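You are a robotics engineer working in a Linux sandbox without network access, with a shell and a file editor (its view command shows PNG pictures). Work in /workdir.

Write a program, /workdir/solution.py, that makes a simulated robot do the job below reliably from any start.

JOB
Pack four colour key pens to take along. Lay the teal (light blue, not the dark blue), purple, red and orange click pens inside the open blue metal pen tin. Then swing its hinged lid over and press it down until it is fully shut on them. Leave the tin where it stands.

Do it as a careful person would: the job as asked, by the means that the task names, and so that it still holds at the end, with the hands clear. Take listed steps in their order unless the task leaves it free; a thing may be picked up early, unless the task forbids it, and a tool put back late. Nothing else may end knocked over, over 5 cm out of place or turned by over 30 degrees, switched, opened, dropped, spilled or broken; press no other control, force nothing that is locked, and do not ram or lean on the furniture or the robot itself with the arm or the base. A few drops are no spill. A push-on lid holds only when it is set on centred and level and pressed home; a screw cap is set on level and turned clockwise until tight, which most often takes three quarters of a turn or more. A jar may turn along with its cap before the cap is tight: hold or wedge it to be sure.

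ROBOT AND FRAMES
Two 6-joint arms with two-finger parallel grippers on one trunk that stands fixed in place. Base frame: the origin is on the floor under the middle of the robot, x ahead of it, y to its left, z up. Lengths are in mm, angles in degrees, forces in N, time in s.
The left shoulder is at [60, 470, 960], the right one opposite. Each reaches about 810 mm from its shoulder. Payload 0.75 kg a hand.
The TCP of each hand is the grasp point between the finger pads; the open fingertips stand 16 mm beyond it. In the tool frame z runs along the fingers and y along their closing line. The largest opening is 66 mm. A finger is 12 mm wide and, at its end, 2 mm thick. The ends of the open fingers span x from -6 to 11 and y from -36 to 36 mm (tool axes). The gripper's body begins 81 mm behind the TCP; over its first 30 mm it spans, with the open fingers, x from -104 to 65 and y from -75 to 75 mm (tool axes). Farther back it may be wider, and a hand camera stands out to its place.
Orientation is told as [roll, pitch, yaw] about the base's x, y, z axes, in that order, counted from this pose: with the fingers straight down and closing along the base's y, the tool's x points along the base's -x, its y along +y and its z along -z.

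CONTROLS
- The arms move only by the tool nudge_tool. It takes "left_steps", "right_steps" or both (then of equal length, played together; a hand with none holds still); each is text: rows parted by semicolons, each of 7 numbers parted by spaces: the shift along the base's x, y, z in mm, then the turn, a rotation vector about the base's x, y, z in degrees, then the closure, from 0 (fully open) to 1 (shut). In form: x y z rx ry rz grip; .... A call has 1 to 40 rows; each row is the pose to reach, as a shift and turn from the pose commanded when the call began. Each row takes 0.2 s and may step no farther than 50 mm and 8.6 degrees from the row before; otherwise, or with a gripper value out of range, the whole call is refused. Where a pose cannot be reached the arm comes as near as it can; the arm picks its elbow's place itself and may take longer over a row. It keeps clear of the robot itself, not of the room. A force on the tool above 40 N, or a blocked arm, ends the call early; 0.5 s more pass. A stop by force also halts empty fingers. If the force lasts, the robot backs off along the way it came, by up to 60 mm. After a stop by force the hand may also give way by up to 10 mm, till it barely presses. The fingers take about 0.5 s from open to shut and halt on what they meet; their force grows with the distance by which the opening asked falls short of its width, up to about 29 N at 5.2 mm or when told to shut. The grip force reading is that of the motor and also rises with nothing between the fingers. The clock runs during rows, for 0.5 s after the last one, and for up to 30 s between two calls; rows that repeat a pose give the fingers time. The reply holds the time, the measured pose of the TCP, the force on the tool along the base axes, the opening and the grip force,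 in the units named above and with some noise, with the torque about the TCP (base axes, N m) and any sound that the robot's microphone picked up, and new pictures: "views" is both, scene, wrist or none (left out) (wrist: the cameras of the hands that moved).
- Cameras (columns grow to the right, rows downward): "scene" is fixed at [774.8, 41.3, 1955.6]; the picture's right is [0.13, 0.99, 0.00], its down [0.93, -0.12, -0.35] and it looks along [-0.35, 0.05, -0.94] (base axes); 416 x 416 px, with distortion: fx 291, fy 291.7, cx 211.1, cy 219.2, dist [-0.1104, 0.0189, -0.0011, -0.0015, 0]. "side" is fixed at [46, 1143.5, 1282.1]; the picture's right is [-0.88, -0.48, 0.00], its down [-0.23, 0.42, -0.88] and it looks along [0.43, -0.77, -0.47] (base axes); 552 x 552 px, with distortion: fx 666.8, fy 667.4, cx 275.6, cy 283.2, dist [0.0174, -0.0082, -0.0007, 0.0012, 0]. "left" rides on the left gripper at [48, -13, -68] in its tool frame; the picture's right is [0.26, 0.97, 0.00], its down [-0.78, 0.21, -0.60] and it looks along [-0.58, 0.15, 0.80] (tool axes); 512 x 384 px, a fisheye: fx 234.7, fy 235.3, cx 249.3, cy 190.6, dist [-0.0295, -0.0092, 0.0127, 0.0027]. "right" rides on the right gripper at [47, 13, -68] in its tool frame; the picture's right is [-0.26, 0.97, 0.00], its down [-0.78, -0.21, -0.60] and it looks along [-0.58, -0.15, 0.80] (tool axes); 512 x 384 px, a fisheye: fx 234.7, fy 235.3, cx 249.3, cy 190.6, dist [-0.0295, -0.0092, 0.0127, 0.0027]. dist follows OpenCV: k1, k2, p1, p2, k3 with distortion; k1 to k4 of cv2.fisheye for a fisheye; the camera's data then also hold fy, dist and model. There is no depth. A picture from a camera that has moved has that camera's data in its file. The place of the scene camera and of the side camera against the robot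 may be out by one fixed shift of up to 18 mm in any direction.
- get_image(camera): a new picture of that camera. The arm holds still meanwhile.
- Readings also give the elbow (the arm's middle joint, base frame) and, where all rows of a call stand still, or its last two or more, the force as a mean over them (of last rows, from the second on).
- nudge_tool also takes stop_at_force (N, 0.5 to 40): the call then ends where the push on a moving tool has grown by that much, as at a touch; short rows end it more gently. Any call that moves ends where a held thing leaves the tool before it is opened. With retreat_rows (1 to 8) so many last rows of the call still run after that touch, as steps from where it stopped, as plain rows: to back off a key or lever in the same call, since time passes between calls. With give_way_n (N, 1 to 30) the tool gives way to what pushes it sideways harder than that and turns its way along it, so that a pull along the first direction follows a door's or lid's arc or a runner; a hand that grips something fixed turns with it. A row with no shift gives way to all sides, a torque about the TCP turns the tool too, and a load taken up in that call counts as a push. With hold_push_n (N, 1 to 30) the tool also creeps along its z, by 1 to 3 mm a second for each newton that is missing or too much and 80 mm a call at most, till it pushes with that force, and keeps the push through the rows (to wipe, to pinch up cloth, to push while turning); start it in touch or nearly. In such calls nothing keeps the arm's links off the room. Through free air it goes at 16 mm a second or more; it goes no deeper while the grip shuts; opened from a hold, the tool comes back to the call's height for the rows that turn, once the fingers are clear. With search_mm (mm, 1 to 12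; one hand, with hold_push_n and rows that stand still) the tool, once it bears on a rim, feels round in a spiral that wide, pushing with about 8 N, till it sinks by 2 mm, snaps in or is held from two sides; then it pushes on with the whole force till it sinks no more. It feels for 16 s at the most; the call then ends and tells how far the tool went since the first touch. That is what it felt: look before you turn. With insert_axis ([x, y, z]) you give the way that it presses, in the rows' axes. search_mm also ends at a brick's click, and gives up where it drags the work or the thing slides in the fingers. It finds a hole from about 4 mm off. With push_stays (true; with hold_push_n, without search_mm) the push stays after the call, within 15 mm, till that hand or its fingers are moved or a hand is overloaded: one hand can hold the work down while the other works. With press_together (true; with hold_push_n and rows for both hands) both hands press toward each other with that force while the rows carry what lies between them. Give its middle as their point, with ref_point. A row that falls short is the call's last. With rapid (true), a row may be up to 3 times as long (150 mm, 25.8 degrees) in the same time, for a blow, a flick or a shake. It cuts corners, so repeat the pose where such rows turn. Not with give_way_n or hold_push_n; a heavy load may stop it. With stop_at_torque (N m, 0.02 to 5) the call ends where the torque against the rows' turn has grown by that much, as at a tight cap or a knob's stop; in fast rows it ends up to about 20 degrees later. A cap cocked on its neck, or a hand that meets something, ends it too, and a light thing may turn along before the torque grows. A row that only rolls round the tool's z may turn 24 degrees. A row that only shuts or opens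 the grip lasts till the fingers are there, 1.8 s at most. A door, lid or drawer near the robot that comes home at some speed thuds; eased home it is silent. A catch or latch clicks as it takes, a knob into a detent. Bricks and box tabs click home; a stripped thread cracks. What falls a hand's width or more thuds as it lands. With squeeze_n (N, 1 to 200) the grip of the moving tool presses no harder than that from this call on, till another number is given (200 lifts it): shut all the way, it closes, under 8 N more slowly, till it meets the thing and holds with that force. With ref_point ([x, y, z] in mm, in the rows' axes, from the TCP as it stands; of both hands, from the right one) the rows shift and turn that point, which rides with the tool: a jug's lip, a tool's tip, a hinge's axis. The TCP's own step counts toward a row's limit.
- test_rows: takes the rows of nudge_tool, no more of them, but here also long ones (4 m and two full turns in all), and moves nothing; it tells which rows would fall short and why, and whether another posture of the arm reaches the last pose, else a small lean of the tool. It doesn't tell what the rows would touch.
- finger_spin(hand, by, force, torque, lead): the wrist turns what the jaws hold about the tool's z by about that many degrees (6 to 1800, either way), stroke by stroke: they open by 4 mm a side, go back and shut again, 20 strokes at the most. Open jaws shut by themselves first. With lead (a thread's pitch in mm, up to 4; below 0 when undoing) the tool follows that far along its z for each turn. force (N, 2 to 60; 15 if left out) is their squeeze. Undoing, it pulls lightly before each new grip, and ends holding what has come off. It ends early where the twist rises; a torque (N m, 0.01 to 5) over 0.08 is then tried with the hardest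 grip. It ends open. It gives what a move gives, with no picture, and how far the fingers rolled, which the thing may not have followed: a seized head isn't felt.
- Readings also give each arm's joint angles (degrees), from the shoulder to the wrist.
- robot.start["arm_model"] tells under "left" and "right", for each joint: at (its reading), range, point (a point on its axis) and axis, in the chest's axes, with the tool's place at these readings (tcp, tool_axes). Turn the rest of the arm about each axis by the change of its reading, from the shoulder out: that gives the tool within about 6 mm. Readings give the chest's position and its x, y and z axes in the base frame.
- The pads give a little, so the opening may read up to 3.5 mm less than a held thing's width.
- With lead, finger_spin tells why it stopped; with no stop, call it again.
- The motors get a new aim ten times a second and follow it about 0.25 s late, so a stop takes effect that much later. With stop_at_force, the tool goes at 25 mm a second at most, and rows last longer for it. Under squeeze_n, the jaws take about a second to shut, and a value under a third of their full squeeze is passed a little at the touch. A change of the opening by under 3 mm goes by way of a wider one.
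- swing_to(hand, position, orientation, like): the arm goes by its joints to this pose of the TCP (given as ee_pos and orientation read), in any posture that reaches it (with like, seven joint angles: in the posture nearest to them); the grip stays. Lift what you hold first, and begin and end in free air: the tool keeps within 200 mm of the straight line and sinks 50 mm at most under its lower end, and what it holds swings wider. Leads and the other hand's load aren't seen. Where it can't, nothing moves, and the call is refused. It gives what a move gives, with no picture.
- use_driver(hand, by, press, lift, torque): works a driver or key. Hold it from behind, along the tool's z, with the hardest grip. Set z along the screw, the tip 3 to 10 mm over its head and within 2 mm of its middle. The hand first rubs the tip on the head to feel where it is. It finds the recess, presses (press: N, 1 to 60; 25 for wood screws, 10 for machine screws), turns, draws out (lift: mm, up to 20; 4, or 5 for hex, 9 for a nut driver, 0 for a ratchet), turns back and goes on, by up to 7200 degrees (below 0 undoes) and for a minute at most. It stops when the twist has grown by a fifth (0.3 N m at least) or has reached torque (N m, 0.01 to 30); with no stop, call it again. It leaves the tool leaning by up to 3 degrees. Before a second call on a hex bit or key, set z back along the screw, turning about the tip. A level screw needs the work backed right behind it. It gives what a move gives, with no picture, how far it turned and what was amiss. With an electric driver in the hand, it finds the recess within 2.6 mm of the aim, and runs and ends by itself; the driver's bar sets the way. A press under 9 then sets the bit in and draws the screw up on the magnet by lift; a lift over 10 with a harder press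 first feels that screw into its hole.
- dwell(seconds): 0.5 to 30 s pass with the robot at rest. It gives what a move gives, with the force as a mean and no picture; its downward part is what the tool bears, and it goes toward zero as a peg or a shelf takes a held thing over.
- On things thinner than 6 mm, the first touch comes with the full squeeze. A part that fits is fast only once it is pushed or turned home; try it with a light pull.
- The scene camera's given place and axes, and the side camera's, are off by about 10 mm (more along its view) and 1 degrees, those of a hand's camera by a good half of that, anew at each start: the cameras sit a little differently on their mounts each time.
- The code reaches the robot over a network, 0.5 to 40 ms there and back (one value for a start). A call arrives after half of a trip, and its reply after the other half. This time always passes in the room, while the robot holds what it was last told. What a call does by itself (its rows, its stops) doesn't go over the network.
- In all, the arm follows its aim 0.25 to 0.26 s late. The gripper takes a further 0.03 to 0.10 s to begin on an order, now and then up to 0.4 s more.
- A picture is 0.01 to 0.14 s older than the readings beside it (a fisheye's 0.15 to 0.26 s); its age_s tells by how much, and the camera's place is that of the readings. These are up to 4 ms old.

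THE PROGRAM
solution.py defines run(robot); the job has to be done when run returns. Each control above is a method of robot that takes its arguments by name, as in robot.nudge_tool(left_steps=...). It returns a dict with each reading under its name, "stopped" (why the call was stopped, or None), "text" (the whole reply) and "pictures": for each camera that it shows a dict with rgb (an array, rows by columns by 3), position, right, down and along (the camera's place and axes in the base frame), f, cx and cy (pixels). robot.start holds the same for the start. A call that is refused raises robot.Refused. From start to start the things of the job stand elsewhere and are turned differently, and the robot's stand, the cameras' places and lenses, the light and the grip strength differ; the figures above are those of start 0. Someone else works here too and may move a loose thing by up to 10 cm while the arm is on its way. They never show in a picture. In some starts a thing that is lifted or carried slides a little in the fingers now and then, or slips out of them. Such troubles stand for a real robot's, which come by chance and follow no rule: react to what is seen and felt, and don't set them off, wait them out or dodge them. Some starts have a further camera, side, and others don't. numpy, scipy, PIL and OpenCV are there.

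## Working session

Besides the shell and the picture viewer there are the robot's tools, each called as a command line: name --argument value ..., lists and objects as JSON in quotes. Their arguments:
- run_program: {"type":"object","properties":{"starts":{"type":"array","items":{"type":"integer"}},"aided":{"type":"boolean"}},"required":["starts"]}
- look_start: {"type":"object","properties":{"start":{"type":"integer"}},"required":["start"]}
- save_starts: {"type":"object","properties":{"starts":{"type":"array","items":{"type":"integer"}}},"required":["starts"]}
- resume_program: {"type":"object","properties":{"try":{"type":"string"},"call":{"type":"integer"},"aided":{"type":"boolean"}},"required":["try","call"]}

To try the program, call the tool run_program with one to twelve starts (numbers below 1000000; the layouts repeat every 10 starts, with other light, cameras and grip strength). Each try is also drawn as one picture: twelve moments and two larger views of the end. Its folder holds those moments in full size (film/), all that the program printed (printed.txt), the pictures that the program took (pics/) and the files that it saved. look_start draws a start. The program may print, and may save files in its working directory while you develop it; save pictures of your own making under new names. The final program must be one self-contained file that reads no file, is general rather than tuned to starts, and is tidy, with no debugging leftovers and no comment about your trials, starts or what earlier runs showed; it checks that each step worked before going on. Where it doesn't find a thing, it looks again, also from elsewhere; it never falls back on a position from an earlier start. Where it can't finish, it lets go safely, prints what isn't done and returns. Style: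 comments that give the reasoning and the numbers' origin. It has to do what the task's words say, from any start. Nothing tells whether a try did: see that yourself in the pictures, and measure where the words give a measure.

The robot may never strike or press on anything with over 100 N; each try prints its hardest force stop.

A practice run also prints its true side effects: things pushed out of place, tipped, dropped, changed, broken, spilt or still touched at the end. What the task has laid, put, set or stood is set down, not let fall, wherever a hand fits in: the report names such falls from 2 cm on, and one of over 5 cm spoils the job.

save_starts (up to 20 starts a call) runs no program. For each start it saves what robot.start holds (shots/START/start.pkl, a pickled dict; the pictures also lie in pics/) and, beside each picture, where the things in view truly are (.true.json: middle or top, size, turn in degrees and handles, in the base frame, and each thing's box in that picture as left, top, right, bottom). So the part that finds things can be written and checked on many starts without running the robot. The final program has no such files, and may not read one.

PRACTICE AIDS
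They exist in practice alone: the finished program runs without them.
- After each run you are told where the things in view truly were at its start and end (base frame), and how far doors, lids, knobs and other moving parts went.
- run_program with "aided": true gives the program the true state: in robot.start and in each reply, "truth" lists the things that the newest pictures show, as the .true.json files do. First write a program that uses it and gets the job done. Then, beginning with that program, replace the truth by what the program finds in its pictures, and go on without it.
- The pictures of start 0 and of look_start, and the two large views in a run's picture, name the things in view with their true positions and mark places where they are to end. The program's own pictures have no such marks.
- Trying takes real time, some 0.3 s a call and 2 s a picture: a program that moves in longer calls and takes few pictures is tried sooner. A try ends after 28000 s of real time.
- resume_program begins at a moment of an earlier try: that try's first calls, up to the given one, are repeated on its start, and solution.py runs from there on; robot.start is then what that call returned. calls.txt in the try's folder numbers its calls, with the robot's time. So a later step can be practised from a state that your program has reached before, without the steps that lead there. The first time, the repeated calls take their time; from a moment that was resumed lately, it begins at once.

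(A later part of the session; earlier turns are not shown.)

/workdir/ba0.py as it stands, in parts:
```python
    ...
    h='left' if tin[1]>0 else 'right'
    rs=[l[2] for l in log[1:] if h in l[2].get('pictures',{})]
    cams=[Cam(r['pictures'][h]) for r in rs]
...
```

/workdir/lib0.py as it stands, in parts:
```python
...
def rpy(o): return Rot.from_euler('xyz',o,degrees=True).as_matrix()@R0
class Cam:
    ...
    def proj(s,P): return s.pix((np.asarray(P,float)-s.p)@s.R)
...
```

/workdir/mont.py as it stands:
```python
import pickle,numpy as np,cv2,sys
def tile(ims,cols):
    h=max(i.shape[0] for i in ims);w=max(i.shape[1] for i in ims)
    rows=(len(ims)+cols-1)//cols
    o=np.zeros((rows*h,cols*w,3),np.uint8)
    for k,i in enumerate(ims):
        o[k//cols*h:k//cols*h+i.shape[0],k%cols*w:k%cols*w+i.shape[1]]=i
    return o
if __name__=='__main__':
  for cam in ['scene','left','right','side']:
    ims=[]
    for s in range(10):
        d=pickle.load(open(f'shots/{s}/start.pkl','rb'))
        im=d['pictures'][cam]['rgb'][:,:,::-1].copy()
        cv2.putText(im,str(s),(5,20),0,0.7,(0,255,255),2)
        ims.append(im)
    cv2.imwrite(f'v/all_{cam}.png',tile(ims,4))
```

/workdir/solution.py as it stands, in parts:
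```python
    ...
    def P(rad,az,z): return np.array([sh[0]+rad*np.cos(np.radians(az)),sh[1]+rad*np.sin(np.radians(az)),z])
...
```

```bash
cd /workdir; python3 - <<'E'
import pickle,cv2,numpy as np
from mont import tile
from lib0 import *
log=pickle.load(open('runs/003_start6/log.pkl','rb'));h='right'
out=[]
def gam(i): return (255*(i/255.)**0.6).astype(np.uint8)
for i in (115,119,125,144):
    p=log[i][2]['pictures'][h];c=Cam(p);r=log[i-1][2]
    Rt=rpy(r[h+'_orientation']);pt=np.array(r[h+'_ee_pos']);w=r[h+'_gripper_width']
    print(w,Rt.T@(c.p-pt))
    im=cv2.resize(gam(p['rgb'][:,:,::-1]),None,fx=3,fy=3,interpolation=cv2.INTER_CUBIC)
    for sg in (-1,1):
        for x,z in ((0,16),(0,0),(6,16),(-6,16),(0,-30)):
            uv=c.proj(pt+Rt@np.array([x,sg*w/2,z]))*3+1
            cv2.circle(im,tuple(uv.round().astype(int)),3,(0,255,0) if (x,z)==(0,16) else (0,255,255),-1)
    out.append(im[250:750,420:1120])
for i,l in enumerate(log):
    if l[0]=='pic' and 'side' in l[2]['pictures']:
        p=l[2]['pictures']['side'];c=Cam(p);uv=c.proj([600,-440,810]).astype(int)
        out.append(cv2.resize(gam(p['rgb'][uv[1]-62:uv[1]+63,uv[0]-87:uv[0]+88,::-1]),None,fx=4,fy=4,interpolation=cv2.INTER_CUBIC))
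cv2.imwrite('v/a.png',tile(out,2))
E
```

```text
65.9 [ 46.60824326  11.63036772 -67.50063857]
32.6 [ 46.78488845  11.49396461 -66.93342208]
0.2 [ 46.5813107   11.76988719 -66.8640505 ]
0.2 [ 46.84413344  11.49773469 -66.94213366]
```

View /workdir/v/a.png

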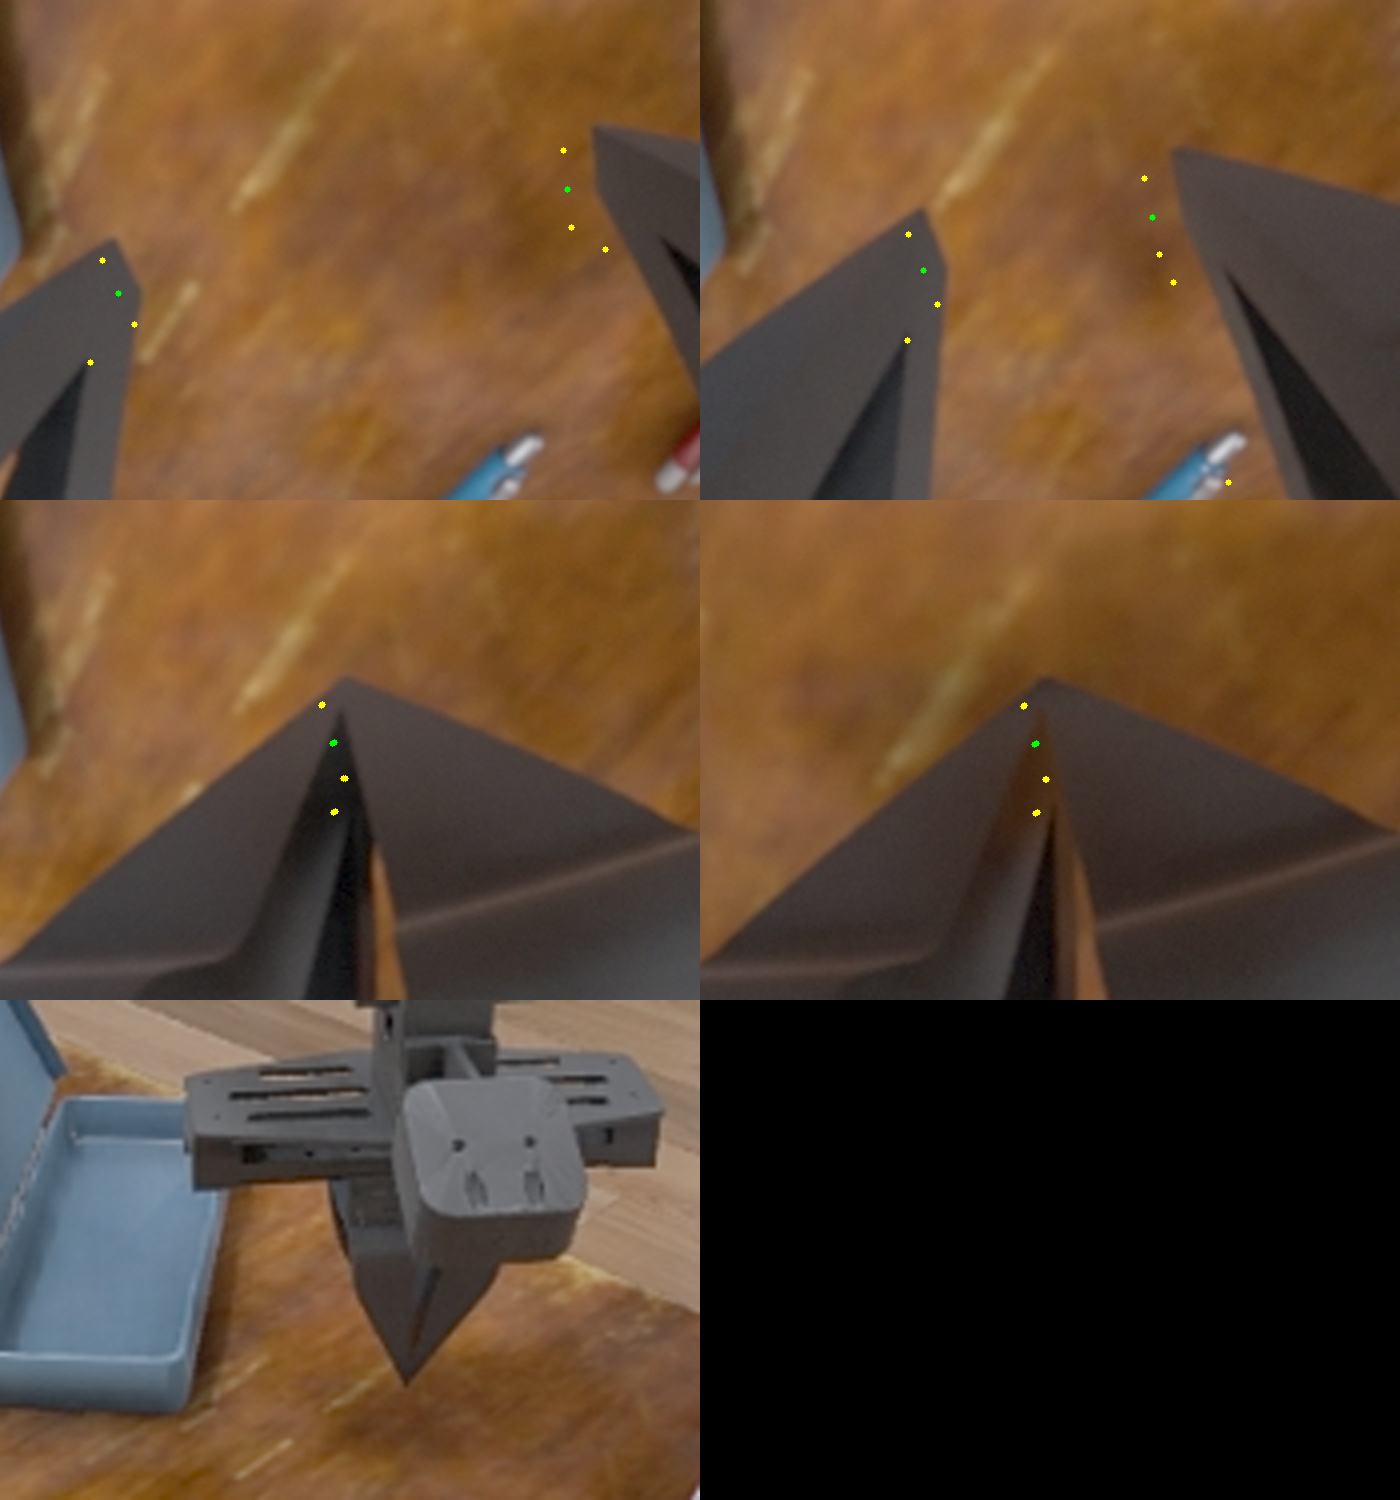

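```bash
cd /workdir; python3 - <<'E'
import re
s=open('ba0.py').read()
s=s.replace("rs=[l[2] for l in log[1:] if h in l[2].get('pictures',{})]","""rs=[];last=None
    for l in log[1:]:
        if h+'_ee_pos' in l[2]: last=l[2]
        if h in l[2].get('pictures',{}): rs.append({**last,'pictures':l[2]['pictures']})
    if len(sys.argv)>2: rs=[rs[i] for i in eval(sys.argv[2])]""")
open('ba0.py','w').write(s)
E
python3 ba0.py runs/003_start6 "list(range(10))+[10,12,16,20,23,26]" | cut -c1-150; python3 kin0.py runs/003_start6 | head -19
```

```text
n 1609 med px 0.09860260235203586 anch None
n 1566 med px 0.07148781599125507 anch 0.4144072775652958
n 1540 med px 0.07096635925492886 anch 0.4351286806824221
n 1572 med px 0.07311748708005404 anch 0.5323073206981639
19.408991813659668
265 [-9.8 12.   0.  86.1  0.2 81.9  0. ] dcam [-3.  -6.7  0.8] dtcp [-0.7 -6.3  2.3] rot [-2.6 -0.8  4.2] rot tool [ 2.4 -1.2 -4.2]
354 [  9.8  35.1   0.   54.5   0.1 102.5   0. ] dcam [ 0.6 -3.8  1.1] dtcp [ 2.7 -3.5  2. ] rot [-1.6 -1.3  4. ] rot tool [ 2.6 -1.  -3.5]
399 [ -0.2  33.    0.   66.4   0.6  83.6 -70.2] dcam [ 6.2 -0.4  2. ] dtcp [ 4.4 -0.2  1.5] rot [-1.2 -1.   4.2] rot tool [ 1.4  1.  -4.1]
164 [-14.6  31.3   0.   67.7  -0.5  82.3  70.2] dcam [-8.5  0.4 -0.8] dtcp [-5.4 -3.6  1.8] rot [-2.9  0.5  4.3] rot tool [ 0.8 -2.9 -4.2]
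259 [-5.3 45.7  0.  50.1  0.4 59.9 -0.5] dcam [-0.2 -4.7  0.2] dtcp [ 1.5 -3.2  2.6] rot [-4.  -1.   3.5] rot tool [ 2.1 -1.3 -4.8]
218 [  4.5  46.9   0.   51.6   1.2  57.5 -60.8] dcam [7.1 0.1 4.1] dtcp [5.3 1.6 3.5] rot [-2.8 -1.5  4. ] rot tool [ 1.5  0.3 -4.9]
358 [ 5.3 47.2  0.  48.6 -0.5 72.6 60.3] dcam [-5.1 -0.6 -1.8] dtcp [-1.4 -2.5  1.4] rot [-3.7 -0.6  3.8] rot tool [ 1.2 -2.6 -4.5]
158 [-35.   16.1   0.  102.4   0.6  63.1  -0.1] dcam [-6.6 -5.7 -1. ] dtcp [-3.7 -6.1  0.6] rot [-2.6  0.1  4.8] rot tool [ 2.3 -1.4 -4.8]
131 [-30.4  23.7   0.   89.6   0.7  82.  -30.3] dcam [-2.1 -6.4 -1.2] dtcp [-1.  -6.3 -0.8] rot [-1.7 -0.7  4.5] rot tool [ 2.6 -0.1 -4.1]
299 [ 0.  47.   0.  47.8  0.5 85.5 -0.3] dcam [-0.2 -4.7 -0.3] dtcp [ 2.  -4.2  1.2] rot [-2.5 -1.2  4.1] rot tool [ 2.5 -1.2 -4.1]
153 [ 3.1 47.3  0.  63.   0.4 72.   2.8] dcam [-0.3 -4.7 -1. ] dtcp [ 2.  -3.8  0.4] rot [-2.3 -1.2  4.6] rot tool [ 2.5 -1.2 -4.5]
108 [ 3.1 47.1  0.  63.1  0.2 72.1  2.9] dcam [ 0.  -4.9 -0.9] dtcp [ 2.3 -3.8  0.5] rot [-2.2 -1.2  4.6] rot tool [ 2.4 -1.2 -4.5]
104 [ 3.2 48.4  0.  64.6  0.2 66.9  2.9] dcam [-0.7 -4.1  0.1] dtcp [ 2.  -3.3  2. ] rot [-2.6 -1.6  4.5] rot tool [ 2.6 -1.6 -4.6]
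79 [ 3.1 49.9  0.  65.   0.2 65.   2.8] dcam [-0.7 -3.8  0.8] dtcp [ 2.  -3.2  2.6] rot [-2.8 -1.6  4.6] rot tool [ 2.8 -1.6 -4.6]
54 [ 3.1 50.4  0.  65.2  0.2 64.2  2.8] dcam [-0.5 -4.2 -0.2] dtcp [ 2.1 -3.5  1.5] rot [-2.8 -1.4  4.8] rot tool [ 2.8 -1.4 -4.8]
41 [ 3.1 50.4  0.  65.3  0.2 64.   2.8] dcam [-0.8 -4.   0.1] dtcp [ 1.7 -3.2  1.9] rot [-2.8 -1.5  4.8] rot tool [ 2.8 -1.4 -4.8]
fk check [array([ 0.1,  0.1, -0.1]), array([ 0.2, -0.4,  0.4]), array([ 0.3, -0.2,  0.1]), array([0.4, 0.1, 0. ])]
joints [ 0.4  0.2 -0.4 -2.1 -0.2 -3.2 -0.8 -4.   2.5  0.5 -0.9 -0.3 -2.3  3.5  2.8]
[0.5 0.5 0.6 0.2 0.1 0.1] [0.4 0.4 0.4 0.1 0.1 0. ]
[[-1.2 -0.9  0.5  0.2 -0.   0.1]
 [ 0.5  0.3  1.3  0.1  0.2  0.1]
 [-0.  -0.1  0.4  0.   0.2  0. ]
 [-0.4 -0.7 -0.   0.1 -0.1  0.1]
 [ 0.1 -0.3 -0.3  0.1 -0.1 -0. ]
 [ 0.6 -0.2 -0.4  0.1  0.1 -0. ]
 [ 0.8  0.5  0.1  0.   0.1  0. ]
 [-0.8 -0.4 -1.   0.  -0.1 -0. ]
 [-0.  -0.4 -1.  -0.  -0.  -0. ]
 [ 0.4 -0.2 -0.1  0.1  0.1  0.1]
 [ 0.3  0.  -0.7  0.   0.2 -0. ]
 [ 0.6 -0.1 -0.6  0.1  0.2 -0. ]
 [-0.3  0.6  0.4 -0.2 -0.2 -0.1]
 [-0.3  0.9  1.1 -0.4 -0.2 -0.1]
 [-0.1  0.5  0.1 -0.4 -0.   0. ]
 [-0.4  0.7  0.5 -0.4 -0.1 -0. ]]
```

```bash
cd /workdir; mkdir -p src; cat > src/10_geometry.py <<'E'
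import cv2
import numpy as np
from scipy import ndimage
from scipy.spatial.transform import Rotation

# ---------------------------------------------------------------- geometry

UP = np.array([0.0, 0.0, 1.0])
TOOL_DOWN = np.diag([-1.0, 1.0, -1.0])      # tool axes at orientation [0, 0, 0]
TIP = np.array([0.0, 0.0, 16.0])            # the fingertips, from the TCP in tool axes
FULL_OPENING = 66.0
DESK = 760.0                                # desk top; the calibration refers all heights to it


def turn(rotvec):
    return Rotation.from_rotvec(rotvec, degrees=True).as_matrix()


def rotvec(matrix):
    return Rotation.from_matrix(matrix).as_rotvec(degrees=True)


def heading(yaw):
    """Level unit vector at this yaw."""
    return np.array([np.cos(np.radians(yaw)), np.sin(np.radians(yaw)), 0.0])


def yaw_of(vector):
    return float(np.degrees(np.arctan2(vector[1], vector[0])))


def wrap(angle, period=360.0):
    return (angle + period / 2) % period - period / 2


class Pose:
    """A place p and axes R (columns)."""

    def __init__(self, p, R):
        self.p, self.R = np.array(p, float), np.array(R, float)

    def __matmul__(self, other):
        return Pose(self.p + self.R @ other.p, self.R @ other.R)

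    def inverse(self):
        return Pose(-self.R.T @ self.p, self.R.T)

    def shifted(self, by):
        return Pose(self.p + by, self.R)

    def outward(self, points):
        return np.asarray(points, float) @ self.R.T + self.p

    def inward(self, points):
        return (np.asarray(points, float) - self.p) @ self.R


class Lens:
    """Maps between directions in a camera's axes (right, down, along) and pixels."""

    def __init__(self, picture):
        self.f = np.array([picture["f"], picture.get("fy", picture["f"])], float)
        self.c = np.array([picture["cx"], picture["cy"]], float)
        self.k = np.array(picture.get("dist", np.zeros(5)), float)
        self.fisheye = picture.get("model") == "fisheye"

    def _spread(self, angle):
        a2, k = angle * angle, self.k
        return 1 + a2 * (k[0] + a2 * (k[1] + a2 * (k[2] + a2 * k[3])))

    def pixels(self, points):
        x, y, z = points[..., 0], points[..., 1], points[..., 2]
        if self.fisheye:
            r = np.hypot(x, y) + 1e-9
            angle = np.arctan2(r, z)
            gain = angle * self._spread(angle) / r
            return np.stack([x * gain, y * gain], -1) * self.f + self.c
        # The polynomial folds back far outside the picture, so the radius is capped there.
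        z = np.maximum(z, np.hypot(x, y) / 1.6 + 1e-9)
        x, y = x / z, y / z
        r2 = x * x + y * y
        k1, k2, p1, p2, k3 = self.k
        gain = 1 + r2 * (k1 + r2 * (k2 + r2 * k3))
        return np.stack([x * gain + 2 * p1 * x * y + p2 * (r2 + 2 * x * x),
                         y * gain + 2 * p2 * x * y + p1 * (r2 + 2 * y * y)], -1) * self.f + self.c

    def rays(self, pixels):
        d = (np.asarray(pixels, float) - self.c) / self.f
        if self.fisheye:
            r = np.linalg.norm(d, axis=-1) + 1e-12
            angle = r
            for _ in range(10):
                angle = r / self._spread(angle)
            return np.concatenate([d * (np.sin(angle) / r)[..., None], np.cos(angle)[..., None]], -1)
        d = cv2.undistortPoints(d.reshape(-1, 1, 2), np.eye(3), self.k).reshape(d.shape)
        d = np.concatenate([d, np.ones(d.shape[:-1] + (1,))], -1)
        return d / np.linalg.norm(d, axis=-1, keepdims=True)


def camera_pose(picture):
    """The camera's pose as given, with its rounded axes made orthogonal again."""
    u, _, vt = np.linalg.svd(np.array([picture["right"], picture["down"], picture["along"]], float).T)
    return Pose(picture["position"], u @ vt)


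class Chain:
    """The arm's six joints as robot.start describes them. Poses are those of the fingertips."""

    def __init__(self, start, hand):
        model = start["arm_model"][hand]
        self.used = [i for i, axis in enumerate(model["axis"]) if np.linalg.norm(axis) > 0.5]
        chest = Pose(start["chest position"], np.array(start["chest axes"]).T)
        self.at = np.array(model["at"])[self.used]
        self.limits = np.array(model["range"])[self.used]
        axes = np.array(model["axis"])[self.used] @ chest.R.T
        self.axes = axes / np.linalg.norm(axes, axis=1, keepdims=True)
        self.points = chest.outward(np.array(model["point"])[self.used])
        tool = Rotation.from_matrix(np.array(model["tool_axes"]).T).as_matrix()
        self.tips = chest @ Pose(model["tcp"], tool) @ Pose(TIP, np.eye(3))
        self.shoulder = self.points[1]

    def forward(self, q):
        """The fingertips' pose, and each joint's axis and a point on it."""
        R, t = np.eye(3), np.zeros(3)
        axes, points = [], []
        for axis, point, step in zip(self.axes, self.points, turn(self.axes * (q - self.at)[:, None])):
            axes.append(R @ axis)
            points.append(R @ point + t)
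            R = R @ step
            t = points[-1] - R @ point
        return Pose(t, R) @ self.tips, np.array(axes), np.array(points)

    def solve(self, pose, q):
        """Joint angles for a pose, by damped Newton steps from q; None if it is out of reach."""
        q = np.array(q, float)
        for _ in range(40):
            now, axes, points = self.forward(q)
            miss = np.r_[pose.p - now.p, 4 * rotvec(pose.R @ now.R.T)]
            if np.abs(miss).max() < 0.02:
                return q
            J = np.r_[np.radians(np.cross(axes, now.p - points)).T, 4 * axes.T]
            step = np.linalg.solve(J.T @ J + 0.002 * np.eye(6), J.T @ miss)
            q += step / max(1.0, np.abs(step).max() / 25)
        return None
E
cat > devtail.py <<'E'


# ==== development wrapper ====
import pickle as _pk, time as _tm, traceback as _tb
class _Log:
    def __init__(s, robot):
        s._r = robot; s.start = robot.start; s.Refused = robot.Refused; s.log = [("start", {}, robot.start)]
    def __getattr__(s, n):
        f = getattr(s._r, n)
        def g(**k):
            r = f(**k); s.log.append((n, k, r))
            if r.get("stopped"): print("   [stop]", len(s.log) - 1, r["stopped"])
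            for line in r.get("text", "").split("\n"):
                if "sound" in line or "heard" in line: print("   [sound]", len(s.log) - 1, line)
            return r
        return g
_run = run
def run(robot):
    L = _Log(robot); t = _tm.time()
    globals()["_L"] = L
    try: _run(L)
    finally:
        _pk.dump(L.log, open("log.pkl", "wb"))
        print("real %.0f s cpu %.0f s calls %d" % (_tm.time() - t, _tm.process_time(), len(L.log)))
E
cat > collect.py <<'E'

def run(robot):
    s=robot.start
    tin=[t for t in s['truth'] if t['name']=='pen tin' and 'centre' in t][0]
    c=np.array(tin['centre'])
    h='left' if c[1]>0 else 'right'; sg=1 if h=='left' else -1
    ch=Chain(s,h); sh=ch.shoulder
    def read(r):
        R=Rotation.from_euler('xyz',r[h+'_orientation'],degrees=True).as_matrix()@TOOL_DOWN
        return Pose(r[h+'_ee_pos'],R)
    cmd=[read(s)]
    def go(P,g=0):
        for _ in range(3):
            d=P.p-cmd[0].p; rv=rotvec(P.R@cmd[0].R.T)
            n=int(max(1,np.ceil(np.linalg.norm(d)/30),np.ceil(np.linalg.norm(rv)/7)))
            rows=[list(d*k/n)+list(rv*k/n)+[g] for k in range(1,n+1)]+[list(d)+list(rv)+[g]]*4
            r=robot.nudge_tool(**{h+'_steps':';'.join(' '.join('%.3f'%v for v in q) for q in rows)},views='none')
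            cmd[0]=P
            if not r['stopped']: return r
            cmd[0]=read(r)
    a0=yaw_of(c-sh)
    def pose(rad,az,z,tilt,spin):
        az=a0+sg*az
        return Pose(sh*[1,1,0]+rad*heading(az)+z*UP,turn(UP*az)@turn([0,-tilt,0])@turn(UP*spin*sg)@TOOL_DOWN)
    for a in [(430,0,1000,-10,0),(430,25,1000,-15,0),(370,45,990,-15,0),(470,30,950,0,70),(600,15,950,20,140),(600,0,940,20,60),(470,15,950,0,-70),(520,-5,960,-5,-20),
              (640,5,915,25,-100),(520,20,910,0,0),(360,45,910,0,60),(620,5,905,15,0)]:
        go(pose(*a)); robot.dwell(seconds=0.5); robot.get_image(camera=h)
    robot.get_image(camera='scene')
E
cat src/10_geometry.py collect.py devtail.py > solution.py
```

```text
(no output)
```

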